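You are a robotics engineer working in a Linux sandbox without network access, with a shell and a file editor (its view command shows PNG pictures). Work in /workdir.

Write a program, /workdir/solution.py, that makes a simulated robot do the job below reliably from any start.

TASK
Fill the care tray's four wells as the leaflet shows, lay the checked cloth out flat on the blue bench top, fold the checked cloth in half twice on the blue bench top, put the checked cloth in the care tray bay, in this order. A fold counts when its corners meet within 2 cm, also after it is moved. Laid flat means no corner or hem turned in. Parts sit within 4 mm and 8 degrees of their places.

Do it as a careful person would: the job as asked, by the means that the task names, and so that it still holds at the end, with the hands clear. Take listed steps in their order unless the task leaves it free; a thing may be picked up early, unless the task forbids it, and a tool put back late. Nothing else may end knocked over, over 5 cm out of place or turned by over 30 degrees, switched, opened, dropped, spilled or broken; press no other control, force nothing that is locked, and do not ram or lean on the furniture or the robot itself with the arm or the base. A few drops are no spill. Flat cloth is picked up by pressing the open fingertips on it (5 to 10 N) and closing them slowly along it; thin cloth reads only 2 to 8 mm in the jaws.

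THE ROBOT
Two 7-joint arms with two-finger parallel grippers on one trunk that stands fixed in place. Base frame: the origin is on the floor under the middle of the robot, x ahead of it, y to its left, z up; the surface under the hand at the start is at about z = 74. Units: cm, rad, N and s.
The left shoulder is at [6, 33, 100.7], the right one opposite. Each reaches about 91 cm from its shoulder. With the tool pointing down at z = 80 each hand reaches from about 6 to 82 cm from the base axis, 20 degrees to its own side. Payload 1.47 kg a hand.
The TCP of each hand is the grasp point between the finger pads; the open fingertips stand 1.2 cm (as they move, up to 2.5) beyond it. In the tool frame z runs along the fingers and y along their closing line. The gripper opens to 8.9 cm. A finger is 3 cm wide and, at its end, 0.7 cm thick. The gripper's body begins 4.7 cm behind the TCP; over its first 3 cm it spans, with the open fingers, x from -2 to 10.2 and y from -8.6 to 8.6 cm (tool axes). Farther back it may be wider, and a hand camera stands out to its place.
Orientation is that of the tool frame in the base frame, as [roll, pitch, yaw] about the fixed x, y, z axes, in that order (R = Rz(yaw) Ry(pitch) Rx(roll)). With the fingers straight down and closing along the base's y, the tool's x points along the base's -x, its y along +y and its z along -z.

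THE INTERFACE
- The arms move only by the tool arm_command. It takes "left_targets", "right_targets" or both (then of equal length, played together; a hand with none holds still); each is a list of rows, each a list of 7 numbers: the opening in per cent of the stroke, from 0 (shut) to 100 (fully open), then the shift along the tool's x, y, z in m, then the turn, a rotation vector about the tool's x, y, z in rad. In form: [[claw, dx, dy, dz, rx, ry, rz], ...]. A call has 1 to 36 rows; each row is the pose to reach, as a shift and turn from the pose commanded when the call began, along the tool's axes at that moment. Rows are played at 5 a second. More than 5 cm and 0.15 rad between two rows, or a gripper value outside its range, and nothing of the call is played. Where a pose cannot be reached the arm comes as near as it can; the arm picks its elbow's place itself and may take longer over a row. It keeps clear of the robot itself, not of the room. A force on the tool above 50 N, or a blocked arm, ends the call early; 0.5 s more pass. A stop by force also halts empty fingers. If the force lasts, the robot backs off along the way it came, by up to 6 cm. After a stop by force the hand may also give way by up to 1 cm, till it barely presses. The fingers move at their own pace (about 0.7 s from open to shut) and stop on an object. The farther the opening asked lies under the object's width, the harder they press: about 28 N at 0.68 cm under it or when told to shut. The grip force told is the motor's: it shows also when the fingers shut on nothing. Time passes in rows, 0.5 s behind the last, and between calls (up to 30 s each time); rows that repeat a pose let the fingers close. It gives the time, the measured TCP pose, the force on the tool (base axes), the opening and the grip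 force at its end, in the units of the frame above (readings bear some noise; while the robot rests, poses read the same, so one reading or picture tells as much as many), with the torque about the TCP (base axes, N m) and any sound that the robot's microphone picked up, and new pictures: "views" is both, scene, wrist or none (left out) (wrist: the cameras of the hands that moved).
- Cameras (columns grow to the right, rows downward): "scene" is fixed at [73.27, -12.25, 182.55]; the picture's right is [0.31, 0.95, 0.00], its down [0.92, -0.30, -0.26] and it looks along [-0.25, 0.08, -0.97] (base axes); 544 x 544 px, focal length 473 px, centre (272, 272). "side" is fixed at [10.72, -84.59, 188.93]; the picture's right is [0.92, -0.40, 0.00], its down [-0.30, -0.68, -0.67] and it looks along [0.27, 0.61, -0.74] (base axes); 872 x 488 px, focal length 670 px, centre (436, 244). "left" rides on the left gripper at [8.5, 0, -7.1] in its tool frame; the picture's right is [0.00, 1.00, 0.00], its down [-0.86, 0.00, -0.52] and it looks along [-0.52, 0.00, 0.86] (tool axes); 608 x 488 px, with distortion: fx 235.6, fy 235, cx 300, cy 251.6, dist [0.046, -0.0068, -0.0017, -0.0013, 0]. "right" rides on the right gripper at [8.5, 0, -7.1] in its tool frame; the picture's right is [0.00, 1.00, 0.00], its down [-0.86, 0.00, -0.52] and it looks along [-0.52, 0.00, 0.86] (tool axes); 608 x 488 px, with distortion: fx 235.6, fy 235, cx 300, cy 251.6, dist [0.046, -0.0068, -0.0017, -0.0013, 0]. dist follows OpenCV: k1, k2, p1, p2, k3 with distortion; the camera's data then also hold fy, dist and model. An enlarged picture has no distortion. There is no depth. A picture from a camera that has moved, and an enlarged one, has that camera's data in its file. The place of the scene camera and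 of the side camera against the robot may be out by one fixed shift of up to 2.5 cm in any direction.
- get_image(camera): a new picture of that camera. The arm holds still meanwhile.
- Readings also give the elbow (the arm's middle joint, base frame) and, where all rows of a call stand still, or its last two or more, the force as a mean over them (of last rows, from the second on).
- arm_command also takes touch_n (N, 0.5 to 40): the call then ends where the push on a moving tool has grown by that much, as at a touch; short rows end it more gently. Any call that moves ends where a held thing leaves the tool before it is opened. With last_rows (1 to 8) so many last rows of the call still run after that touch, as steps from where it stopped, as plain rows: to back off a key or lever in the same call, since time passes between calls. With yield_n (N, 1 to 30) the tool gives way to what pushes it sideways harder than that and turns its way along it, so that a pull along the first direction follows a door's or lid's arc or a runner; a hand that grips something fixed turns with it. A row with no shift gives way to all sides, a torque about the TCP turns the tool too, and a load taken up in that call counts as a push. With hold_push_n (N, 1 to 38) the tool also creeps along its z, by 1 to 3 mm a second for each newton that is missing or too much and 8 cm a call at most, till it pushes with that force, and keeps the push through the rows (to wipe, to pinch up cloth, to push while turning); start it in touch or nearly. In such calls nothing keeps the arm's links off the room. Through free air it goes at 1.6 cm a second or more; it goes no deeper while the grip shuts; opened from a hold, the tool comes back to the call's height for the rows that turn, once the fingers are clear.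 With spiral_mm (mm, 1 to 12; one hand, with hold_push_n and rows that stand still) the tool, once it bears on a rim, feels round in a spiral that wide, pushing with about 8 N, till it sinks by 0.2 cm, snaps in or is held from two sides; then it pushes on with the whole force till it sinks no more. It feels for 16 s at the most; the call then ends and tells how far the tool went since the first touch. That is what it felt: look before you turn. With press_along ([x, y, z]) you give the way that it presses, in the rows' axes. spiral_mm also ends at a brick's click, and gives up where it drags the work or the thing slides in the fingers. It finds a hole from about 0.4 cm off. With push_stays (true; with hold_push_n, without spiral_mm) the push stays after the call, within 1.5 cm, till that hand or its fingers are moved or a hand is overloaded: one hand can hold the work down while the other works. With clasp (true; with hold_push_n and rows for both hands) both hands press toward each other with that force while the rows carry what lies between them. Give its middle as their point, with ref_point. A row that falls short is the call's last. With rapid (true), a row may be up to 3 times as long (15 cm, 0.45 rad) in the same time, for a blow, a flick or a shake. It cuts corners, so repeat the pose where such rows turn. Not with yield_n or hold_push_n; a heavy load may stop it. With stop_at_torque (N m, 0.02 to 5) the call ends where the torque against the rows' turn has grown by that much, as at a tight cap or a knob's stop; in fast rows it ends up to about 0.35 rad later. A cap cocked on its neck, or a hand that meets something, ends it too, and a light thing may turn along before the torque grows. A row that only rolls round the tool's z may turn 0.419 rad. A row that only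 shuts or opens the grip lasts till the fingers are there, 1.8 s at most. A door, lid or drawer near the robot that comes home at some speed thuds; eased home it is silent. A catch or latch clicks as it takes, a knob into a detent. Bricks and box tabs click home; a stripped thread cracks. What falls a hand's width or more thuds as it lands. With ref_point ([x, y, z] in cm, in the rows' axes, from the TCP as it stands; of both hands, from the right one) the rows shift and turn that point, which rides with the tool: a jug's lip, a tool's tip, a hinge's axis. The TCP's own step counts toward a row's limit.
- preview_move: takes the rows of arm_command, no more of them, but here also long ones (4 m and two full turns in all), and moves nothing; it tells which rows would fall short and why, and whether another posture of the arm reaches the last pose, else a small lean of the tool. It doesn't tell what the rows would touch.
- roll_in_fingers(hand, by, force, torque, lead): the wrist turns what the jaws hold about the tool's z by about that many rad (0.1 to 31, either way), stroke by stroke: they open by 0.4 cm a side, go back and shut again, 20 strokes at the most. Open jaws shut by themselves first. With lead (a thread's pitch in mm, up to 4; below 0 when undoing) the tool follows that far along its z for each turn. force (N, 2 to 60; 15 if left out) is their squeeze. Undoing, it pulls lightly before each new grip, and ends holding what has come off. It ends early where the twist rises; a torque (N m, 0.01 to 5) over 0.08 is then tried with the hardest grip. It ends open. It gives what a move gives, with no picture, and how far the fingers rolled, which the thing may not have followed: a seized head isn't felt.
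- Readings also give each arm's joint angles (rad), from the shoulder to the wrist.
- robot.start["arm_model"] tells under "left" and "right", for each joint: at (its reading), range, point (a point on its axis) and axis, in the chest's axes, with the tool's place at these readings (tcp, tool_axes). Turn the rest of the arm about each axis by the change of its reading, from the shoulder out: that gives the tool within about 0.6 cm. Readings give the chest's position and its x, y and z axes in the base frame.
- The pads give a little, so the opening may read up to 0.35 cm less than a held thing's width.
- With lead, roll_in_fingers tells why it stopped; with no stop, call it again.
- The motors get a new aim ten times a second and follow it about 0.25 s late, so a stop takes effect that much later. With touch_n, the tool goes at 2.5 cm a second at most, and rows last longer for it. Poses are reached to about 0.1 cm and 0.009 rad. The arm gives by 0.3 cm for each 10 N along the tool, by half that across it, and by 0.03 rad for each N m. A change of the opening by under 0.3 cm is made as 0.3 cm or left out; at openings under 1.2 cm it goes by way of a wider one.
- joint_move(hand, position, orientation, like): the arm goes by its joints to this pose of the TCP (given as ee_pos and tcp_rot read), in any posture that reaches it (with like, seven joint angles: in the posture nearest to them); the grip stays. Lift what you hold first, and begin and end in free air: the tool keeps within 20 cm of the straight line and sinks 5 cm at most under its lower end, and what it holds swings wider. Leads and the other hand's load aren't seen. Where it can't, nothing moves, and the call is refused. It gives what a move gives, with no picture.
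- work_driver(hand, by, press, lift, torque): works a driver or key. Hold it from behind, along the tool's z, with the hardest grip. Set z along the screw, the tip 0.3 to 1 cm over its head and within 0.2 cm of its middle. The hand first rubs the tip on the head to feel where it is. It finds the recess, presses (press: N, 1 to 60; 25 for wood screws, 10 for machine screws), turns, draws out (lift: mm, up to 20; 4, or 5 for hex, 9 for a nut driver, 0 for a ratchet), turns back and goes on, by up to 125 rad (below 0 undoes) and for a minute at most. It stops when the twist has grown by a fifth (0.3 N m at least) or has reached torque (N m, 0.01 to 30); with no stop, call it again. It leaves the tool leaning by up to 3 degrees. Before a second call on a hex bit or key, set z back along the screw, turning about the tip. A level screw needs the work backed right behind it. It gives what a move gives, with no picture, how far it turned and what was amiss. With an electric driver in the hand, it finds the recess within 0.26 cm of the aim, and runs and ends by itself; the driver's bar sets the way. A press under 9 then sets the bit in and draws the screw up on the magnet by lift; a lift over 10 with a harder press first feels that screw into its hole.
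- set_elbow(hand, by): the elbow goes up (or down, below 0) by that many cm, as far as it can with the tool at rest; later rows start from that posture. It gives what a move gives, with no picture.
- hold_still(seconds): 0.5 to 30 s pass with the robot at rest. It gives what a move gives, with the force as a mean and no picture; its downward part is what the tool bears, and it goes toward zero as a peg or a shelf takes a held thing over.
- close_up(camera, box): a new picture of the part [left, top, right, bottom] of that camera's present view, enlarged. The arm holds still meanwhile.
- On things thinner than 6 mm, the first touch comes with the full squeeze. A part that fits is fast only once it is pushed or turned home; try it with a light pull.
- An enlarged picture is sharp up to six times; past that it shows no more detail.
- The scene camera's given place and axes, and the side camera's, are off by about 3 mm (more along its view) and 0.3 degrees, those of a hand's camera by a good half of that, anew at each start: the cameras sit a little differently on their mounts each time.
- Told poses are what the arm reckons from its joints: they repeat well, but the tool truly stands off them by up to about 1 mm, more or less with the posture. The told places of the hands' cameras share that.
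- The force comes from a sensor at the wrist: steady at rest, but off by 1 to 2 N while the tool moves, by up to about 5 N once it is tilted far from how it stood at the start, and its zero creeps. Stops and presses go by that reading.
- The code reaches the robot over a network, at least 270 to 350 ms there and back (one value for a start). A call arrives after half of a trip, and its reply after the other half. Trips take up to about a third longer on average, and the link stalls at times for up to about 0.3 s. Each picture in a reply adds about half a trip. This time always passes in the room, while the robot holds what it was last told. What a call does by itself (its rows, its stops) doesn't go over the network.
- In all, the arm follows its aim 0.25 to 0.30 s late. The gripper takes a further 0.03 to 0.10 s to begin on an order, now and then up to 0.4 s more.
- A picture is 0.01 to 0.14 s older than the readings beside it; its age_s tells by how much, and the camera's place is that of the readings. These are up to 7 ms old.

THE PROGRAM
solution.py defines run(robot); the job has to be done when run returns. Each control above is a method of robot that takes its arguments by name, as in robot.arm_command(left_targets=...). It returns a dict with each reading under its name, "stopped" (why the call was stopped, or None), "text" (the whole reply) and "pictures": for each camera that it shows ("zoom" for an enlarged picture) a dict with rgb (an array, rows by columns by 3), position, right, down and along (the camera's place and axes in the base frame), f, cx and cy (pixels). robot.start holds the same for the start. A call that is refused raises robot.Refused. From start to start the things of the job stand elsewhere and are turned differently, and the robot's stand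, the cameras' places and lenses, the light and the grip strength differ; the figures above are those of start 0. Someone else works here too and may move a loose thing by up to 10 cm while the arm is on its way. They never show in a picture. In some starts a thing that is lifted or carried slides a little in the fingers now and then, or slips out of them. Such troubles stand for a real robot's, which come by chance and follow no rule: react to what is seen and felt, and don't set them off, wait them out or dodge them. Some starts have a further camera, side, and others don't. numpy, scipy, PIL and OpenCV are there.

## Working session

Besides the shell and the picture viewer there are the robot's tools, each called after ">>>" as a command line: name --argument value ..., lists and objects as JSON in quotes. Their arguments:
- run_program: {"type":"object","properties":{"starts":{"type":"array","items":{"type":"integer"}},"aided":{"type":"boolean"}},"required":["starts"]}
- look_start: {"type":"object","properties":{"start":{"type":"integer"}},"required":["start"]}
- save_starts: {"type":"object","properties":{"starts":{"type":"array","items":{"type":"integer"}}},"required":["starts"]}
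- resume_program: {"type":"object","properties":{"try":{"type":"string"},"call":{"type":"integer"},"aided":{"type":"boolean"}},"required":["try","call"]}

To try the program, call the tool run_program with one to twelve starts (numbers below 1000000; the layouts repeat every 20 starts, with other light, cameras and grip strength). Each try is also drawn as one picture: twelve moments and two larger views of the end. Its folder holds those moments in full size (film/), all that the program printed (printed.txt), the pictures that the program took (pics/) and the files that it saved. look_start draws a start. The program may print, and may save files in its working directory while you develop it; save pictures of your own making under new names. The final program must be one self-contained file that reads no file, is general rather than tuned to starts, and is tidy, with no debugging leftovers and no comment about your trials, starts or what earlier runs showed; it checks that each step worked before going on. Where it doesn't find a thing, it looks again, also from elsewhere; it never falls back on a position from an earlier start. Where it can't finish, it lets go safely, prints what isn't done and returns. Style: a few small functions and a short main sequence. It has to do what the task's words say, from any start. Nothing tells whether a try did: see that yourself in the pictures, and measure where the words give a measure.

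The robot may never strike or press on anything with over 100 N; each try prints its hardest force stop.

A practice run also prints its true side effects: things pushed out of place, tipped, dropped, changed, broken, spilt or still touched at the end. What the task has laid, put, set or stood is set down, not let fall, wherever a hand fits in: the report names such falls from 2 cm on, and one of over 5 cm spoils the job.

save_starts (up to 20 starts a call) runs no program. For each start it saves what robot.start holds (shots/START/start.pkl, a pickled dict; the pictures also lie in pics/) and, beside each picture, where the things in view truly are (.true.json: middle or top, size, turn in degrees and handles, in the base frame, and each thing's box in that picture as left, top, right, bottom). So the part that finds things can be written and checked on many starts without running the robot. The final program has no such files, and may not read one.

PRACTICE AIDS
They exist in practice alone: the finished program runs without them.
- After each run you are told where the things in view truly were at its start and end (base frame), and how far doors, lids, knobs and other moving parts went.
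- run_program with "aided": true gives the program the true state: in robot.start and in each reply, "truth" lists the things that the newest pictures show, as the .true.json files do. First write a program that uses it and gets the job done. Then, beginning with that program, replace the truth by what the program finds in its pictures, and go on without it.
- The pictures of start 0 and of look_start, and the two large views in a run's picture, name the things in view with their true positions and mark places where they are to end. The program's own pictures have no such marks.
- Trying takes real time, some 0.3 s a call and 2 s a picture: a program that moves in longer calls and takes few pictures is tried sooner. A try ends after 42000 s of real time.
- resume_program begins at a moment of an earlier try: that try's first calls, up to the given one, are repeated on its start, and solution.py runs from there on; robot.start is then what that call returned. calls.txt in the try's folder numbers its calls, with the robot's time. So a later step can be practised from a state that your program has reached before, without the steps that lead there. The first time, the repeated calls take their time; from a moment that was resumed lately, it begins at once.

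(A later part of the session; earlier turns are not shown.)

>>> run_program --starts '[31,33,35]' --aided true

```text
start 31: the program ran to its end; ended at 335 s after 131 calls; force stops 0; side effects: none; picture: runs/035_start31/film.png
truly, at the start (base frame, cm): flax oil bottle middle [58.4, -43.7, 78.9], turned -39.0 degrees; wax tin middle [50.7, -7.1, 75.7], turned 80.0 degrees; scouring salt jar middle [59.1, -36.5, 77.5], turned -49.0 degrees; pot brush middle [57.6, -21.6, 77.5], turned 89.0 degrees; checked cloth middle [41.1, 31.4, 75.7], its own corners [[36.4, 34.2, 74.1], [30.5, 27.9, 74.7], [46.6, 33.7, 75.7], [49.1, 41.2, 74.4]], 26% lying open; blue bench top top [53.0, 0.0, 74.0], turned -90.0 degrees; care tray bay top [33.5, -33.0, 74.6], turned -90.0 degrees; care tray middle [36.6, -33.0, 75.4], turned -90.0 degrees; leaflet middle [75.5, -29.0, 87.3], turned -90.0 degrees
truly, at the end (base frame, cm): flax oil bottle middle [42.4, -18.4, 77.1], turned 164.0 degrees; wax tin middle [50.7, -7.1, 75.7], turned 80.0 degrees; scouring salt jar middle [59.1, -36.5, 77.5], turned -49.0 degrees; pot brush middle [57.6, -21.6, 77.5], turned 89.0 degrees; checked cloth middle [41.1, 31.4, 75.7], its own corners [[36.4, 34.2, 74.1], [30.5, 27.9, 74.7], [46.6, 33.7, 75.7], [49.1, 41.2, 74.4]], 26% lying open; blue bench top top [53.0, 0.0, 74.0], turned -90.0 degrees; care tray bay top [33.5, -33.0, 74.6], turned -90.0 degrees; care tray middle [36.6, -33.0, 75.4], turned -90.0 degrees; leaflet middle [75.5, -29.0, 87.3], turned -90.0 degrees
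STANDUP flax oil bottle [  43.3  -14.     1.  -114.    63.1   -0.    -0. ]
RETRY flax oil bottle 82.8
STANDUP flax oil bottle [ 42.7  -9.3   1.  -96.   63.1  -0.   -0. ]
RETRY flax oil bottle 125.7
STANDUP flax oil bottle [ 42.5 -16.9   1.  -96.   63.1  -0.   -0. ]
RETRY flax oil bottle 160.7
STANDUP flax oil bottle [ 42.5 -15.    1.  -90.   63.1  -0.   -0. ]
RETRY flax oil bottle 196.3
STANDUP flax oil bottle [ 42.5 -14.    1.  -90.   63.1  -0.   -0. ]
RETRY flax oil bottle 243.7
STANDUP flax oil bottle [ 42.6 -13.8   1.  -90.   63.1  -0.   -0. ]
RETRY flax oil bottle 291.9
STANDUP flax oil bottle [ 42.8 -10.3   1.   84.   63.1  -0.   -0. ]
RETRY flax oil bottle 330.5
TROUBLE the flax oil bottle is not in its well

start 33: the program ran to its end; ended at 321 s after 117 calls; force stops 0; side effects: none; picture: runs/035_start33/film.png
truly, at the start (base frame, cm): flax oil bottle middle [73.5, -32.8, 78.9], turned -6.0 degrees; wax tin middle [67.4, -1.1, 75.7], turned -171.0 degrees; scouring salt jar middle [57.5, 4.4, 77.5], turned -148.0 degrees; pot brush middle [74.3, -18.9, 77.5], turned -163.0 degrees; checked cloth middle [59.9, 40.5, 75.8], its own corners [[54.8, 44.2, 74.1], [47.3, 38.9, 74.8], [66.5, 37.4, 74.1], [67.5, 50.1, 74.2]], 29% lying open; blue bench top top [68.0, 10.0, 74.0], turned -90.0 degrees; care tray bay top [48.5, -23.0, 74.6], turned -90.0 degrees; care tray middle [51.6, -23.0, 75.4], turned -90.0 degrees
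truly, at the end (base frame, cm): flax oil bottle middle [50.5, -0.2, 75.8], turned 146.0 degrees; wax tin middle [67.4, -1.1, 75.7], turned -171.0 degrees; scouring salt jar middle [57.4, 6.1, 77.5], turned -141.0 degrees; pot brush middle [74.3, -18.9, 77.5], turned -163.0 degrees; checked cloth middle [59.9, 40.5, 75.8], its own corners [[54.8, 44.2, 74.1], [47.3, 38.9, 74.8], [66.5, 37.4, 74.1], [67.5, 50.1, 74.2]], 29% lying open; blue bench top top [68.0, 10.0, 74.0], turned -90.0 degrees; care tray bay top [48.5, -23.0, 74.6], turned -90.0 degrees; care tray middle [51.6, -23.0, 75.4], turned -90.0 degrees
STANDUP flax oil bottle [ 57.7   0.    1.  150.   63.1  -0.    0. ]
RETRY flax oil bottle 114.7
RETRY flax oil bottle 140.8
RETRY flax oil bottle 176.2
RETRY flax oil bottle 211.9
RETRY flax oil bottle 247.9
RETRY flax oil bottle 284.1
RETRY flax oil bottle 316.0
TROUBLE the flax oil bottle is not in its well

start 35: the program ran to its end; ended at 483 s after 145 calls; force stops 0; side effects: none; picture: runs/035_start35/film.png
truly, at the start (base frame, cm): flax oil bottle middle [71.7, -16.9, 78.9], turned -38.0 degrees; wax tin middle [71.6, 1.9, 75.7], turned -160.0 degrees; scouring salt jar middle [73.5, -24.1, 77.5], turned -94.0 degrees; pot brush middle [73.0, -32.9, 77.5], turned -25.0 degrees; checked cloth middle [54.7, 46.0, 75.8], its own corners [[47.7, 47.4, 74.1], [45.6, 38.4, 74.8], [60.8, 50.8, 74.1], [57.3, 58.5, 74.3]], 27% lying open; blue bench top top [68.0, 10.0, 74.0], turned -90.0 degrees; care tray bay top [48.5, -23.0, 74.6], turned -90.0 degrees; pizza box lid flap middle [55.0, -94.5, 74.1], turned to 0.0 degrees (shut 90.0, open 0.0)
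truly, at the end (base frame, cm): flax oil bottle middle [56.7, 5.9, 78.9], turned -135.0 degrees; wax tin middle [71.6, 1.9, 75.7], turned -160.0 degrees; scouring salt jar middle [73.5, -24.1, 77.5], turned -94.0 degrees; pot brush middle [73.0, -32.9, 77.5], turned -25.0 degrees; checked cloth middle [54.7, 46.0, 75.8], its own corners [[47.7, 47.4, 74.1], [45.6, 38.4, 74.8], [60.8, 50.8, 74.1], [57.3, 58.5, 74.3]], 27% lying open; blue bench top top [68.0, 10.0, 74.0], turned -90.0 degrees; care tray bay top [48.5, -23.0, 74.6], turned -90.0 degrees; care tray middle [51.6, -23.0, 75.4], turned -90.0 degrees
truly, parts that move: pizza box lid flap turns from 90 (shut) to 0 (open) degrees: 0 at the start, 0 to 0 on the way, 0 at the end
RETRY flax oil bottle 103.8
RETRY flax oil bottle 162.5
RETRY flax oil bottle 221.8
RETRY flax oil bottle 281.6
RETRY flax oil bottle 339.8
RETRY flax oil bottle 400.2
STANDUP flax oil bottle [ 56.1  -1.1   1.  180.   63.1  30.   -0. ]
RETRY flax oil bottle 477.5
TROUBLE the flax oil bottle is not in its well
```

```bash
cd /workdir; ls; ls src dev; wc -l src/*.py; cat src/m0_head.py src/m1_motion.py
```

```text
__pycache__
data
dev
last.sh
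mk.sh
mont.py
pics
runs
shots
solution.py
src
start0
view
dev:
base.py
c1.py
dbg.py
e1.py
e10.py
e11.py
e12.py
e13.py
e2.py
e3.py
e4.py
e5.py
e6.py
e7.py
e8.py
e9.py
f1.py
f2.py
kin.py
lib2.py
lib3.py
lib4.py
off.py
ortho.py
t_brush.py
t_find.py
t_rounds.py

src:
m0_head.py
m1_motion.py
m2_view.py
m3_find.py
m4_fill.py
   35 src/m0_head.py
  176 src/m1_motion.py
  105 src/m2_view.py
  178 src/m3_find.py
  235 src/m4_fill.py
  729 total
"""Fill the care tray, spread the checked cloth, fold it twice and lay it in the tray's bay.

Lengths are in cm, angles in degrees, heights are counted from the bench top.
"""
from collections import namedtuple

import cv2
import numpy as np
from scipy import ndimage, optimize
from scipy.spatial.transform import Rotation

DEBUG = True
BENCH_Z = 74.0
HANDS = ("left", "right")
SIDE = {"left": 1, "right": -1}
SHOULDER = {"left": np.array([6.0, 33.0, 100.7]), "right": np.array([6.0, -33.0, 100.7])}
FINGERTIP = 2.5      # how far the fingertips stand beyond the TCP
STROKE = 8.88        # the jaws' full opening
LENS = np.array([8.5, 0, -7.0])      # a hand's camera in the tool frame, and its axes
LENS_AXES = np.array([[0, 1, 0], [-0.856, 0, -0.517], [-0.517, 0, 0.856]])

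TRAY = np.array([14.6, 11.55])       # half its length and width
RIM, WELL_FLOOR, BAY_FLOOR = 2.8, 1.4, 0.6
BAY_HALF = 10.75
BAY = np.array([-3.05, 0])           # in the tray's frame, like the wells

# The parts in the leaflet's order. Body is the height of the widest stretch, hold that of the fingertips
# in a grasp; rounds are the circles (height, radius) that show from above, the uppermost first.
Part = namedtuple("Part", "name radius height body hold rounds well")
PARTS = (Part("flax oil bottle", 1.8, 9.9, 6.2, 3.6, ((9.8, 1.05), (6.0, 1.8)), (10.9, 8.25)),
         Part("wax tin", 2.5, 3.4, 3.4, 1.5, ((3.3, 2.47), (3.4, 1.9)), (10.9, 2.7)),
         Part("scouring salt jar", 1.95, 7.0, 7.0, 3.0, ((6.9, 1.9),), (10.9, -2.95)),
         Part("pot brush", 2.2, 7.1, 3.5, 1.6, ((6.5, 1.63), (3.5, 2.2)), (10.9, -8.15)))
BOTTLE, TIN, JAR, BRUSH = PARTS
PLAY = 0.1                           # between a part and the wall of its well


class Trouble(Exception):
    """A step cannot be finished."""


# ---------------------------------------------------------------- geometry

def heading(angle):
    return np.array([np.cos(np.radians(angle)), np.sin(np.radians(angle))])


def angle_of(v):
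    return float(np.degrees(np.arctan2(v[1], v[0])))


def wrap(angle, period=360):
    return (angle + period / 2) % period - period / 2


def length(v):
    return float(np.linalg.norm(v))


def unit(v):
    return np.asarray(v, float) / max(length(v), 1e-9)


def turned(points, angle):
    """Points in the plane, turned about the origin."""
    return np.asarray(points, float) @ np.array([heading(angle), heading(angle + 90)])


def bearing(hand, xy):
    """The direction in which a place lies from a hand's shoulder."""
    return angle_of(np.asarray(xy[:2]) - SHOULDER[hand][:2])


def spot(xy, height, yaw, grip, lean=(0, 0)):
    """A hand's pose: where its fingertips are, which way its camera side faces,
    its opening in per cent, and by how much its fingers lean toward x and y."""
    return np.array([xy[0], xy[1], height, yaw, grip, lean[0], lean[1]], float)


def tool_pose(s):
    """The TCP's position and axes at a spot."""
    upright = Rotation.from_euler("xyz", [180, 0, s[3]], degrees=True)
    axes = (Rotation.from_rotvec([s[6], -s[5], 0], degrees=True) * upright).as_matrix()
    return np.array([s[0], s[1], BENCH_Z + s[2]]) - FINGERTIP * axes[:, 2], axes


def within_reach(hand, s):
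    position, axes = tool_pose(s)
    arm = position - 24.7 * axes[:, 2] - SHOULDER[hand]
    sideways = unit(arm - (arm @ axes[:, 2]) * axes[:, 2])
    return length(arm - 7.6 * sideways) < 62.5


def reaching(hand, s):
    """The spot with its fingers leaning outward as far as the arm's reach needs."""
    s = s.copy()
    for _ in range(50):
        if within_reach(hand, s):
            break
        s[5:] += heading(bearing(hand, s))
    return s


def posture(model, chest, position, axes):
    """Joint angles that reach a pose with the elbow up."""
    points = np.array(model["point"]) + chest
    joints = np.array(model["axis"])
    aim = np.radians(angle_of(position - points[0]))
    turn = wrap(np.arctan2(axes[1, 0], axes[0, 0]) - aim, 2 * np.pi)
    low, high = np.array(model["range"]).T + [[0.05], [-0.05]]

    def miss(q):
        tcp = np.array(model["tcp"]) + chest
        tool = np.array(model["tool_axes"]).T
        for i in reversed(range(7)):
            step = Rotation.from_rotvec(joints[i] * (q[i] - model["at"][i])).as_matrix()
            tcp, tool = points[i] + step @ (tcp - points[i]), step @ tool
        return np.r_[(tcp - position) / 30, Rotation.from_matrix(tool @ axes.T).as_rotvec(), 0.02 * q[2]]

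    guess = np.array([aim, 0, 0, 1.6, 0, 1.5, -turn]) * [joints[0, 2], 1, 1, 1, 1, 1, joints[0, 2]]
    return optimize.least_squares(miss, np.clip(guess, low, high), bounds=(low, high)).x


# ---------------------------------------------------------------- moving

class Rig:
    """The robot with its newest readings."""

    def __init__(self, robot):
        self.robot = robot
        self.now = robot.start
        self.lens_error = {h: np.zeros(3) for h in HANDS}
        self.grip = {h: round(100 * min(1, self.opening(h) / STROKE)) * (self.opening(h) > 1.2) for h in HANDS}

    def call(self, control, **arguments):
        reply = getattr(self.robot, control)(**arguments)
        if "left_ee_pos" in reply:
            self.now = reply
        return reply

    def opening(self, hand):
        return self.now[hand + "_opening"]

    def force(self, hand):
        return np.array(self.now[hand + "_force"])

    def pose(self, hand):
        axes = Rotation.from_euler("xyz", self.now[hand + "_tcp_rot"]).as_matrix()
        return np.array(self.now[hand + "_ee_pos"], float), axes

    def at(self, hand):
        """The hand's present spot; its yaw tells how far the wrist is wound up."""
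        position, axes = self.pose(hand)
        tip = position + FINGERTIP * axes[:, 2]
        lean = unit(axes[:2, 2]) * np.degrees(np.arccos(np.clip(-axes[2, 2], -1, 1)))
        yaw = angle_of(Rotation.from_rotvec([-lean[1], lean[0], 0], degrees=True).apply(axes[:, 0]))
        wound = bearing(hand, tip) + SIDE[hand] * np.degrees(self.now[hand + "_joint angles"][6])
        return spot(tip, tip[2] - BENCH_Z, wound + wrap(yaw - wound), self.grip[hand], lean)

    def shifted(self, hand, by=(0, 0), up=0, grip=None):
        s = self.at(hand)
        s[:3] += [by[0], by[1], up]
        s[4] = s[4] if grip is None else grip
        return s

    def play(self, paths, **options):
        """Plays one spot a row. True if every hand got to its last one."""
        for first in range(0, len(next(iter(paths.values()))), 36):
            rows = {}
            for hand, path in paths.items():
                origin, frame = self.pose(hand)
                poses = [(s[4], *tool_pose(s)) for s in path[first:first + 36]]
                rows[hand + "_targets"] = [
                    [float(grip), *(frame.T @ (p - origin) / 100).tolist(),
                     *Rotation.from_matrix(frame.T @ axes).as_rotvec().tolist()] for grip, p, axes in poses]
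                self.grip[hand] = poses[-1][0]
            if self.call("arm_command", **rows, **options)["stopped"]:
                return False
            if "hold_push_n" not in options and any(
                    length(self.pose(h)[0] - tool_pose(path[first:first + 36][-1])[0]) > 0.8
                    for h, path in paths.items()):
                return False
        return True

    def move(self, ways, step=4.0, rest=0, **options):
        """Takes each hand through its list of spots, the hands in step with each other."""
        last = {hand: self.at(hand) for hand in ways}
        paths = {hand: [] for hand in ways}
        for targets in zip(*ways.values()):
            goal = {hand: reaching(hand, s) for hand, s in zip(ways, targets)}
            count = 1
            for hand, s in goal.items():
                s[3] = bearing(hand, s) + wrap(s[3] - bearing(hand, s))
                change = s - last[hand]
                count = max(count, length(change[:3]) / step, (abs(change[3]) + length(change[5:])) / 7.5)
            shares = np.linspace(0, 1, int(np.ceil(count)) + 1)[1:]
            for hand, s in goal.items():
                paths[hand] += [last[hand] + share * (s - last[hand]) for share in shares]
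            last = goal
        return self.play({hand: path + path[-1:] * rest for hand, path in paths.items()}, **options)

    def swing(self, hand, s):
        """Takes a hand to a spot by its joints, which also brings the elbow back up."""
        position, axes = tool_pose(reaching(hand, s))
        like = posture(self.robot.start["arm_model"][hand], np.array(self.now["chest position"]), position, axes)
        try:
            self.call("joint_move", hand=hand, position=position.tolist(), like=like.tolist(),
                      orientation=Rotation.from_matrix(axes).as_euler("xyz").tolist())
        except self.robot.Refused:
            return False
        return self.grip[hand] == s[4] or self.move({hand: [s]})
```

```bash
cd /workdir; cat src/m2_view.py src/m3_find.py
```

```text
# ---------------------------------------------------------------- looking

def tints(rgb):
    red, green, blue = np.moveaxis(np.log(rgb + 6), -1, 0)
    return np.stack([red - blue, green - (red + blue) / 2, (red + green + blue) / 3], axis=-1)


def ramp(values, low, high):
    """Rises from 0 at low to 1 at high."""
    return np.clip((values - low) / (high - low), 0, 1)


class View:
    """An enlarged picture together with its camera."""

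    def __init__(self, picture, shift=(0, 0, 0)):
        self.rgb = picture["rgb"].astype(np.float32)
        self.eye = np.array(picture["position"]) - [0, 0, BENCH_Z] + shift
        self.axes = np.array([picture[name] for name in ("right", "down", "along")])
        self.focus, self.middle = picture["f"], np.array([picture["cx"], picture["cy"]])
        seen = tints(self.rgb[::4, ::4]).reshape(-1, 3)
        blue = seen[(seen[:, 0] < -0.03) & (np.abs(seen[:, 1]) < 0.09) & (seen[:, 2] > 3.3)]
        self.bench = np.median(blue if len(blue) else seen, axis=0)

    def colours(self, xy, height):
        """The colours seen at a grid of places; black where the picture ends."""
        points = np.concatenate([xy, np.broadcast_to(height, xy.shape[:2])[..., None]], axis=2)
        local = (points - self.eye) @ self.axes.T
        pixels = self.middle + self.focus * local[..., :2] / np.maximum(local[..., 2:], 1e-3) - 0.5
        return cv2.remap(self.rgb, pixels.astype(np.float32), None, cv2.INTER_LINEAR)

    def tints(self, xy, height):
        """Warmth, greenness and lightness at a grid of places, each against the bench's."""
        return np.moveaxis(tints(self.colours(xy, height)) - self.bench, 2, 0)


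def grid(centre, reach, cell):
    """A square grid of places round a centre: rows run along x, columns along y."""
    line = cell * np.arange(-round(reach / cell), round(reach / cell) + 1)
    return np.stack(np.meshgrid(line, line, indexing="ij"), axis=2) + centre


def cell_of(places):
    return places[1, 0, 0] - places[0, 0, 0]


def snapshot(rig, hand, centre, reach, height=0):
    """An enlarged picture of a round patch, from where the hand is."""
    position, axes = rig.pose(hand)
    rim = np.array([[*(centre + reach * heading(a)), BENCH_Z + height] for a in range(0, 360, 15)])
    local = ((rim - position) @ axes - LENS) @ LENS_AXES.T
    lens = rig.robot.start["pictures"][hand]
    pixels = [lens["cx"], lens["cy"]] + lens["f"] * local[:, :2] / np.maximum(local[:, 2:], 1)
    size = np.array(lens["rgb"].shape[1::-1])
    box = np.r_[np.clip(pixels.min(0), 0, size - 40), np.clip(pixels.max(0), 40, size)]
    picture = rig.call("close_up", camera=hand, box=box.astype(int).tolist())["pictures"]["zoom"]
    return View(picture, axes @ rig.lens_error[hand])


def vantage(xy, height, yaw, grip, tilt=0):
    """The spot that puts a hand's camera straight over a place; a tilt turns it to face down."""
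    s = spot(xy, height, yaw, grip, tilt * heading(yaw))
    position, axes = tool_pose(s)
    s[:2] += xy - (position + axes @ LENS)[:2]
    return s


def circle(radius, centre=(0, 0)):
    """An outline as rows of a point and the normal there."""
    return np.array([[*(centre + radius * heading(a)), *heading(a)] for a in np.arange(0, 360, 1.0)])


def oblong(half, centre=(0, 0)):
    return np.array([[*(centre + half * (n + along * n[::-1])), *n] for n in np.array([[1, 0], [0, 1], [-1, 0], [0, -1]])
                     for along in np.linspace(-1, 1, 250)])


def edge_match(view, outline, height, places, turn=0):
    """For each place of a grid, the share of an outline, laid round it, that runs along edges in the picture."""
    outline = turned(outline.reshape(-1, 2), turn).reshape(-1, 4)
    cell = cell_of(places)
    margin = int(np.abs(outline[:, :2]).max() / cell) + 4
    wider = grid(places.mean((0, 1)), (len(places) // 2 + margin) * cell, cell)
    tones = np.log(cv2.GaussianBlur(view.colours(wider, height), (0, 0), 1) + 6)
    tones += 1.5 * (tones - tones.mean(2, keepdims=True))
    gx, gy = np.gradient(tones, axis=(0, 1))
    tensor = np.stack([gx * gx, gx * gy, gy * gy]).mean(3)
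    tensor /= tensor[0] + tensor[2] + 0.04 ** 2
    nx, ny = outline[:, 2:].T
    rows, columns = np.round(outline[:, :2].T / cell).astype(int) + margin
    score = 0
    for layer, weights in zip(tensor, (nx * nx - ny * ny, 4 * nx * ny, ny * ny - nx * nx)):
        kernel = np.zeros((2 * margin + 1,) * 2, np.float32)
        np.add.at(kernel, (rows, columns), weights / len(outline))
        score = score + cv2.matchTemplate(layer, kernel, cv2.TM_CCORR)
    return score


def peak(score, places):
    """The best place, as the middle of the top of the score's highest hill, and its score."""
    best = np.unravel_index(np.argmax(score), score.shape)
    hills = ndimage.label(score >= score[best] - 0.1 * abs(score[best]))[0]
    return places[hills == hills[best]].mean(0), float(score[best])


# ---------------------------------------------------------------- finding the tray and the parts

# Where a part is: its middle, the height of what it rests on, and where its top points if it has fallen over.
Lie = namedtuple("Lie", "xy base fallen")


class Tray(namedtuple("Tray", "centre turn")):
    def place(self, point):
        return self.centre + turned(point, self.turn)

    def distance(self, xy, centre=(0, 0), half=TRAY):
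        """How far places lie outside the tray, or outside a given oblong of it."""
        return (np.abs(turned(xy - self.place(centre), -self.turn)) - half).max(-1)


def find_tray(view, near, reach):
    """The tray by its outline and wells, or None."""
    outline = np.vstack([oblong(TRAY)] + [circle(part.radius + PLAY, part.well) for part in PARTS])
    places = grid(near, reach, 0.2)
    centre, score, turn = max(((*peak(edge_match(view, outline, RIM, places, turn), places), turn)
                               for turn in range(-40, 41, 2)), key=lambda found: found[1])
    return Tray(centre, turn) if score > 0.5 else None


def find_leaflet(view, tray):
    """The x of the leaflet's foot and the y of its left end, or None."""
    places = grid(tray.centre + [TRAY[0] + 37, 0], 35, 0.5)
    warm, _, light = view.tints(places, 0)
    paper = ndimage.binary_closing((warm - 0.1 * light > 0.1) & (light > -2), np.ones((3, 7)))
    paper = ndimage.binary_opening(paper, np.ones((4, 40)))
    rows = np.flatnonzero(paper[:, len(places) // 2])
    if not len(rows):
        return None
    return places[rows[0], 0, 0] - 0.5, places[0, np.flatnonzero(paper[rows[0]:rows[0] + 4].any(0))[-1], 1]


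def disc_mean(values, radius, cell, hole=0.0):
    """The mean of a map over a disc or ring round each of its places."""
    distance = np.linalg.norm(grid(0, radius, cell), axis=2)
    kernel = ((distance <= radius) & (distance >= hole)).astype(np.float32)
    return cv2.filter2D(values.astype(np.float32), -1, kernel / kernel.sum())


def largest(mask):
    labels, count = ndimage.label(mask)
    return labels == 1 + np.argmax(np.bincount(labels.ravel())[1:]) if count else mask


def bare_bench(view, places):
    warm, green, light = view.tints(places, 0)
    return (warm < 0.17) & (np.abs(green) < 0.08) & (light > -1.8)


def bench_top(view, places):
    """Which places lie within the part of the bench that the picture shows."""
    bare = largest(ndimage.binary_opening(bare_bench(view, places), np.ones((7, 7))))
    hull = np.zeros(bare.shape, np.uint8)
    if bare.any():
        cv2.fillConvexPoly(hull, cv2.convexHull(cv2.findNonZero(bare.astype(np.uint8))), 1)
    return hull > 0


def colour_match(part, head, middle, size, cell):
    """How well the tints at a part's top and middle are its own, over a disc of that size."""
    (warm, green, light), (low_warm, low_green, _) = head, middle
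    if part is BOTTLE:
        amber = disc_mean(ramp(low_warm, 0.7, 1.2) * ramp(low_green, -0.25, -0.15), part.radius, cell)
        return disc_mean(ramp(warm, 0.85, 0.6) * ramp(warm, -0.1, 0.1), size, cell) * ramp(amber, 0, 0.25)
    if part is TIN:
        return ramp(disc_mean(ramp(green, -0.1, -0.25), size, cell), 0.3, 0.7)
    if part is JAR:
        return disc_mean(ramp(warm - 0.28 * light, -0.1, -0.4), size, cell)
    wood = ramp(warm, 0.2, 0.45) * ramp(warm, 1.5, 1.2) * ramp(green, -0.15, -0.05)
    return disc_mean(wood, size, cell) * disc_mean(ramp(low_warm, 0.2, 0.45), size, cell)


def rounds_match(view, rounds, base, places):
    return np.mean([edge_match(view, circle(radius), base + height, places) for height, radius in rounds], axis=0)


def likeness(view, part, places, base, fallen):
    """How much the picture looks as if the part stood, or lay that way, at each place."""
    top, size = part.rounds[0]
    if fallen is None:
        head, middle = (view.tints(places, base + height) for height in (top, 0.6 * part.height))
        edge = rounds_match(view, part.rounds, base, places)
    else:
        size = 0.6
        head, middle = (view.tints(places + along * heading(fallen), base + part.radius + 0.5)
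                        for along in (part.height / 2 - 0.7, 0.1 * part.height))
        body = oblong(np.array([part.body / 2, part.radius]), ((part.body - part.height) / 2, 0))
        edge = edge_match(view, body[250:], base + part.radius, places, fallen)
    return colour_match(part, head, middle, size, cell_of(places)) * ramp(ndimage.maximum_filter(edge, 2), -0.1, 0.65)


class Things:
    """What is known of the tray, the leaflet and the parts."""

    def __init__(self):
        self.tray = self.leaflet = None
        self.parts, self.handled, self.placed = {}, set(), set()

    def others(self, part):
        return {other: lie for other, lie in self.parts.items() if other is not part}

    def footings(self, view, part, places):
        """For the bench, the bay and the block of wells: its height, and how well a part could rest on each place."""
        free = np.ones(places.shape[:2])
        for other, lie in self.others(part).items():
            free *= np.linalg.norm(places - lie.xy, axis=2) > other.radius + part.radius - 1
        bench = ramp(disc_mean(bare_bench(view, places), part.radius + 3, cell_of(places), part.radius + 0.5), 0.1, 0.4)
        bench *= self.tray.distance(places) > part.radius - 1
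        if np.ptp(places[..., 0]) > 30:
            bench *= ndimage.binary_erosion(bench_top(view, places), iterations=5)
        bay = self.tray.distance(places, BAY, BAY_HALF) < 0.5 - part.radius
        block = (self.tray.distance(places) < 0) & (self.tray.distance(places, BAY, BAY_HALF) > 0)
        on_wood = free * (0.65 if part is BRUSH else 0.85)
        return (0, free * bench), (BAY_FLOOR, on_wood * bay), (RIM, on_wood * block)

    def find_part(self, view, part, near, reach):
        """Notes where a part is. One that has been in the hand may have fallen anywhere. False if it does not show."""
        places = grid(near, reach, 0.2)
        footings = self.footings(view, part, places)
        guesses = [(*footings[0], None)]
        if part in self.handled:
            guesses += [(*footing, None) for footing in footings[1:]]
            guesses += [(*footing, fallen) for footing in footings[:2] for fallen in range(0, 360, 15 if reach > 15 else 6)]
        best, lie = 0.5, None
        for base, footing, fallen in guesses:
            if footing.max() > best:
                xy, score = peak(footing * likeness(view, part, places, base, fallen), places)
                if score > best:
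                    best, lie = score, Lie(xy, base, fallen)
            if best > 0.85 and lie.fallen is None:
                break
        if DEBUG: print('   find', part.name, lie and (np.round(lie.xy, 1), lie.base, lie.fallen), round(best, 2))
        if lie:
            self.parts[part] = lie
        return lie is not None

    def room(self, points, part):
        """How far points stay from everything but the given part."""
        xy, height = points[:, :2], points[:, 2]
        foot, end = self.leaflet
        tray = np.maximum(self.tray.distance(xy), -self.tray.distance(xy, BAY, BAY_HALF))
        gaps = [np.maximum(tray, height - RIM),
                np.max([foot + 0.36 * height - xy[:, 0], xy[:, 1] - end, height - 27], axis=0)]
        for other, lie in self.others(part).items():
            radius = other.radius if lie.fallen is None else other.height / 2
            gaps.append(np.maximum(np.linalg.norm(xy - lie.xy, axis=1) - radius, height - lie.base - other.height))
        return float(np.min(gaps))


def rise(rig, hand, height):
    if rig.at(hand)[2] < height - 1:
        rig.move({hand: [rig.shifted(hand, up=height - rig.at(hand)[2])]})


def survey(rig, things):
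    """Finds the tray, the leaflet and the loose parts, from as many places as it takes."""
    rise(rig, "right", 20)
    things.tray = things.leaflet = None
    things.parts = {}
    for lookout in np.array([(52., -25), (60, -42), (60, -8), (42, -35), (45, 5)]):
        rig.swing("right", vantage(lookout, 34, 0, 100, 31))
        view = snapshot(rig, "right", lookout, 44)
        things.tray = things.tray or find_tray(view, lookout, 30)
        if things.tray:
            things.leaflet = things.leaflet or find_leaflet(view, things.tray)
            things.parts.update({part: Lie(things.tray.place(part.well), WELL_FLOOR, None) for part in things.placed})
            found = [part in things.parts or things.find_part(view, part, lookout, 44)
                     for part in (TIN, JAR, BOTTLE, BRUSH)]
            if things.leaflet and all(found):
                return
    if not things.leaflet:
        raise Trouble("the tray and its leaflet are not to be seen")
```

```bash
cd /workdir; cat src/m4_fill.py dev/dbg.py dev/f1.py dev/f2.py
```

```text
# ---------------------------------------------------------------- filling the wells

HOVER = 10.0         # the fingertips' height over what the camera measures


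def jaws(width):
    return float(np.clip(100 * width / STROKE, 0, 100))


def hand_points(s):
    """Points on the outside of the fingers, the gripper's body and the wrist at a spot."""
    half = s[4] * STROKE / 200
    fingers = [(x, side * (half + out), z) for x in (-1.5, 0, 1.5) for side in (-1, 1)
               for out, z in ((0.7, 2.3), (1.2, 0), (2.2, -2.3))]
    body = [(x, y * (half + 4.2), -4.7) for x in (-2, 2, 6, 10.5) for y in np.linspace(-1, 1, 7)]
    wrist = [(*(5 * heading(angle)), z) for angle in range(0, 360, 45) for z in (-11, -17, -23)]
    position, axes = tool_pose(s)
    return position - [0, 0, BENCH_Z] + np.array(fingers + body + wrist) @ axes.T


def plan_grasp(things, part):
    """The grasp with the most room round the hand and the part square in the jaws.

    A fallen part is taken with the fingers leaning toward its foot, so that it can be stood up."""
    xy, base, fallen = things.parts[part]
    outward = bearing("right", xy)
    if fallen is None:
        choices = [spot(xy, base + part.hold, outward + turn, jaws(2 * part.radius + 1.6))
                   for turn in range(-160, 161, 10)]
    else:
        xy = xy + (0.7 * part.body - part.height / 2) * heading(fallen)
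        yaws = outward + np.clip(wrap(np.array([fallen, fallen + 180]) - outward), -165, 165)
        choices = [spot(xy, base + 1, yaw, jaws(2 * part.radius + 2), -lean * heading(fallen))
                   for yaw, lean in ((yaws[0], 30), (yaws[0], 22), (yaws[0], 0), (yaws[1], 0))]

    def merit(s):
        liking = -0.002 * abs(s[3] + 90) if fallen is None else -0.03 * s[5:] @ heading(fallen)
        return min(things.room(hand_points(s), part), 2) - 0.15 * abs(s[5:] @ heading(s[3] + 90)) + liking

    return max((reaching("right", s) for s in choices), key=merit)


def hover(rig, s, height):
    """Takes the right hand high over the parts to a spot at that height."""
    goal = s.copy()
    goal[2] = height
    rise(rig, "right", RIM + HOVER)
    if not rig.move({"right": [goal]}, step=4.5, rest=1):
        rise(rig, "right", 20)
        rig.swing("right", spot(SHOULDER["right"][:2] + 40 * heading(bearing("right", s)), 22, s[3], s[4]))
        rig.move({"right": [goal]}, rest=1)


def measure(view, rounds, base, near, reach):
    """The exact middle of something round, or None."""
    places = grid(near, reach, 0.03)
    centre, score = peak(rounds_match(view, rounds, base, places), places)
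    if DEBUG: print('   measure', np.round(centre, 2), round(score, 2))
    return centre if score > 0.4 else None


def sight_well(rig, things, part, yaw=-90):
    """The middle of a part's well, seen from straight over it."""
    for _ in range(3):
        well = things.tray.place(part.well)
        hover(rig, spot(well, 0, things.tray.turn + yaw, 80), RIM + HOVER)
        seen = measure(snapshot(rig, "right", well, 6, RIM), [(RIM, part.radius + PLAY)], 0, well, 1.2)
        if seen is not None:
            return seen
        survey(rig, things)
    raise Trouble(f"the well of the {part.name} is not to be seen")


def calibrate(rig, things):
    """Finds the right camera's offset on its mount by seeing one well from opposite sides."""
    first, second = (sight_well(rig, things, TIN, yaw) for yaw in (90, -90))
    error = rig.pose("right")[1].T @ np.r_[(first - second) / 2, 0]
    if DEBUG: print('  lens', error.round(2))
    if length(error) < 0.8:
        rig.lens_error["right"] += error


def aim(rig, things, part):
    """Brings the open hand over a part and returns the grasp, or None if the part is not there."""
    for _ in range(4):
        before, grasp = things.parts[part], plan_grasp(things, part)
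        top = before.base + part.height
        hover(rig, grasp, top + HOVER)
        view = snapshot(rig, "right", before.xy, 10, top / 2)
        if not things.find_part(view, part, before.xy, 6):
            return None
        xy, base, fallen = things.parts[part]
        if length(xy - before.xy) > 1.2 or (fallen is None) != (before.fallen is None):
            continue
        if fallen is not None:
            return plan_grasp(things, part)
        xy = measure(view, part.rounds, base, xy, 0.8)
        if xy is not None:
            grasp[:3] = *xy, base + part.hold
            return grasp
    return None


def holds(rig, part):
    return abs(rig.opening("right") - 2 * part.radius + 0.15) < 0.4


def grip_part(rig, part, closed):
    width = 2 * part.radius + (-0.7 if closed else 1.2)
    rig.move({"right": [rig.shifted("right", grip=jaws(width))]}, rest=2 * closed)
    return holds(rig, part)


def pick(rig, things, part):
    """Grips a part. Returns the grasp, or None with the hand open."""
    grasp = aim(rig, things, part) if part in things.parts else None
    if grasp is None:
        return None
    things.handled.add(part)
    over = grasp + [0, 0, part.height - part.hold + 1, 0, 0, 0, 0]
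    if (rig.move({"right": [over]}, step=3) and rig.move({"right": [grasp]}, step=0.5, rest=1, touch_n=5)
            and grip_part(rig, part, True)):
        if DEBUG: info(rig, ['right'], 'grip')
        return grasp
    grip_part(rig, part, False)
    return None


def carry(rig, things, part, end):
    """Takes the held part to a spot, by the lowest way that keeps it and the hand clear."""
    start = rig.at("right")
    foot = np.c_[part.radius * circle(1)[::30, :2], np.zeros(12)]
    ahead, across = heading(things.tray.turn), heading(things.tray.turn + 90)
    along = (start[:2] - end[:2]) @ across
    detours = [((0, 0), (0, 0)), (-8 * across, -8 * across)]
    detours += [(out * ahead + share * along * across, out * ahead) for share in (0, 1) for out in (8, -9)]
    for lift, detour in ((lift, detour) for lift in (RIM + 1.2, 9.5, 12.5) for detour in detours):
        way = np.array([start, end, end, end])
        way[1:3, :2] += detour
        way[:, 2] = lift + part.hold
        samples = np.vstack([np.linspace(a, b, 20) for a, b in zip(way, way[1:])])
        if all(things.room(np.vstack([hand_points(s), foot + [s[0], s[1], lift]]), part) > 0.7 for s in samples):
            break
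    else:
        way[1:3, :2] = end[:2]
    if DEBUG: print('  way', np.round(way[:, :4]).tolist())
    return rig.move({"right": [*way, end]}, step=2, rest=2) and holds(rig, part)


def set_down(rig, part, depth):
    """Lowers the held part till it bears, and lets go."""
    rig.move({"right": [rig.shifted("right", up=-depth)]}, step=0.4, touch_n=3)
    grip_part(rig, part, False)


def insert(rig, part, end):
    """Lowers the held part into its well, feeling for the hole if it meets the rim."""
    def sunk():
        return RIM + part.hold - rig.at("right")[2] > 0.8

    seat = end.copy()
    seat[2] = max(part.hold + WELL_FLOOR - 0.3, RIM - 0.2)
    rig.move({"right": [seat]}, step=0.4, touch_n=3)
    if DEBUG: info(rig, ['right'], 'down')
    if not sunk() and holds(rig, part):
        rig.play({"right": [rig.at("right")] * 5}, hold_push_n=8, spiral_mm=4)
        if DEBUG: info(rig, ['right'], 'spiral'); say('SPIRAL', part.name)
    return sunk()


def seated(rig, part, well):
    """Whether the part shows in its well, at the height it has there."""
    top = WELL_FLOOR + part.height
    hover(rig, rig.at("right"), top + HOVER)
    xy = measure(snapshot(rig, "right", well, 6, top), part.rounds, WELL_FLOOR, well, 0.5)
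    return xy is not None and length(xy - well) < 0.3


def place(rig, things, part, grasp, well):
    """Takes the held part to its well. True if it is seen to stand in there; else it goes back where it was."""
    yaw = things.tray.turn - 90
    end = spot(well, RIM + part.hold + 0.6, yaw, rig.grip["right"], (grasp[5:] @ heading(grasp[3])) * heading(yaw))
    if carry(rig, things, part, end) and (not DEBUG or not err(rig, part, well)) and insert(rig, part, end):
        grip_part(rig, part, False)
        left_at = rig.at("right")
        if seated(rig, part, well):
            return True
        rig.move({"right": [left_at]}, step=0.5, touch_n=5)
        grip_part(rig, part, True)
    back = spot(grasp[:2], grasp[2] + 1.5, grasp[3], rig.grip["right"], grasp[5:])
    if holds(rig, part) and carry(rig, things, part, back):
        set_down(rig, part, 2)
    else:
        grip_part(rig, part, False)
    return False


def stand_up(rig, things, part, grasp):
    """Stands the held, fallen part on free bench; if the grasp does not allow it, lays it there to be taken anew."""
    fallen, grip = things.parts[part].fallen, rig.grip["right"]
    lean = -grasp[5:] @ heading(fallen)
    places = [things.tray.place((x, y)) for x in (6, 11, 16) for y in (19, 24, 29)]
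    if lean > 18:
        ends = [spot(xy, 0.7 * part.body + 1.5, 0, grip, (90 - lean, 0)) for xy in places]
    else:
        ends = [spot(xy, 2.5, grasp[3] - fallen - 90, grip, turned(grasp[5:], -fallen - 90)) for xy in places]
    end = max(ends, key=lambda s: things.room(np.vstack([hand_points(s), [*s[:2], 0]]), part))
    lifted, over = rig.at("right"), end.copy()
    lifted[2] = over[2] = 14
    turning = np.r_[over[:5], turned(lifted[5:], over[3] - lifted[3])]
    if rig.move({"right": [lifted, turning, over, end]}, step=2.5, rest=1) and holds(rig, part):
        set_down(rig, part, 3)
        rig.move({"right": [rig.shifted("right", -7 * rig.pose("right")[1][:2, 2], 4)]}, step=2)
    elif holds(rig, part):
        set_down(rig, part, rig.at("right")[2])
    rise(rig, "right", 20)


def fill_well(rig, things, part):
    for _ in range(7):
        well = sight_well(rig, things, part)
        grasp = pick(rig, things, part)
        if grasp is not None and things.parts[part].fallen is not None:
            if DEBUG: say('STANDUP', part.name, np.round(grasp, 1))
            stand_up(rig, things, part, grasp)
        elif grasp is not None and place(rig, things, part, grasp, well):
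            if DEBUG: err(rig, part, well)
            things.placed.add(part)
            things.parts[part] = Lie(well, WELL_FLOOR, None)
            return
        if DEBUG: say('RETRY', part.name, rig.now['t']); err(rig, part, np.zeros(2))
        survey(rig, things)
    raise Trouble(f"the {part.name} is not in its well")
# ---- debugging helpers (not part of the final program)
import builtins
def print(*a):
    with open('log.txt','a') as f: builtins.print(*a,file=f)
def say(*a):
    print(*a); builtins.print(*a)
def err(rig,part,well):
    try:
        t=tr(rig,part.name); print('  TRUE',part.name,np.round(np.array(t['centre'][:2])-well,2),'foot',t['foot_top_z'][0],'tilt',t['tilt'],'t',rig.now['t'])
    except Exception as e: pass
_call=Rig.call
_n=[0]
def _dbg_call(self,control,**a):
    _n[0]+=1; r=_call(self,control,**a)
    if r.get('truth'): self.truth=r['truth']
    if r.get('stopped'): print('   STOP call %d t=%s'%(_n[0],r.get('t')),r['stopped'][:90])
    sh=[k+': '+str(v)[:110] for k,v in r.items() if 'short' in k]
    if sh and control!='preview_move': print('   SHORT',sh)
    return r
Rig.call=_dbg_call
def tr(rig,name='checked cloth'):
    return [t for t in getattr(rig,'truth',None) or rig.robot.start['truth'] if t['name']==name][0]
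def cc(rig,tag=''):
    c=tr(rig); print('  ',tag,'t',rig.now['t'],'corners',c['own_corners'],'open',c['lies_open'],'top',c['top_z']); return np.array(c['own_corners'])[:,:2]
def info(rig,hs=HANDS,tag=''):
    for h in hs: print('  ',tag,h,np.round(rig.at(h),1).tolist(),'F',rig.now[h+'_force'],'open',rig.opening(h),'ff',rig.now[h+'_finger_force'],'q',np.round(rig.now[h+'_joint angles'],1).tolist())
def fz(rig,hs=HANDS):
    for h in hs: rig.call('close_up',camera=h,box=[200,190,400,340])
def top(rig,h,xy):
    a=bearing(h,xy)
    if not rig.move({h:[spot(np.array(xy)-10.3*heading(a),30.4,a,100,31*heading(a))]}): print('top short')
    return rig.call('close_up',camera=h,box=[130,30,470,310])['pictures']['zoom']
def run(robot):
    rig=Rig(robot); things=Things()
    rig.swing('left',vantage(np.array([52,40.]),32,0,100,31))
    try:
        survey(rig,things); calibrate(rig,things)
        for part in PARTS: fill_well(rig,things,part)
    except Trouble as e: say('TROUBLE',e)
def tip_over(rig,things,part,k):
    # practice only: lay a part on its side
    g=pick(rig,things,part)
    if g is None: return
    xy=things.tray.place((8,22)); a=k*97%360
    s=spot(xy,13,0,rig.grip['right'])
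    if not rig.move({'right':[rig.shifted('right',up=11),s]}): return
    s[3]=a if abs(wrap(a-bearing('right',xy)))<160 else a+40
    e=s.copy(); e[2]=4.5; e[5:]=(50 if abs(wrap(a-30))<80 else 35)*heading(s[3])
    rig.move({'right':[s,e]},rest=1); grip_part(rig,part,False); rig.move({'right':[rig.shifted('right',grip=90)]},rest=3); rise(rig,'right',22)
def run(robot):
    rig=Rig(robot); things=Things(); k=int(abs(rig.at('left')[0])*10)
    rig.swing('left',vantage(np.array([52,40.]),32,0,100,31))
    try:
        survey(rig,things); calibrate(rig,things)
        for part in PARTS:
            if part is not TIN: k+=1; tip_over(rig,things,part,k); survey(rig,things); err(rig,part,np.zeros(2))
            fill_well(rig,things,part)
    except Trouble as e: say('TROUBLE',e)
```

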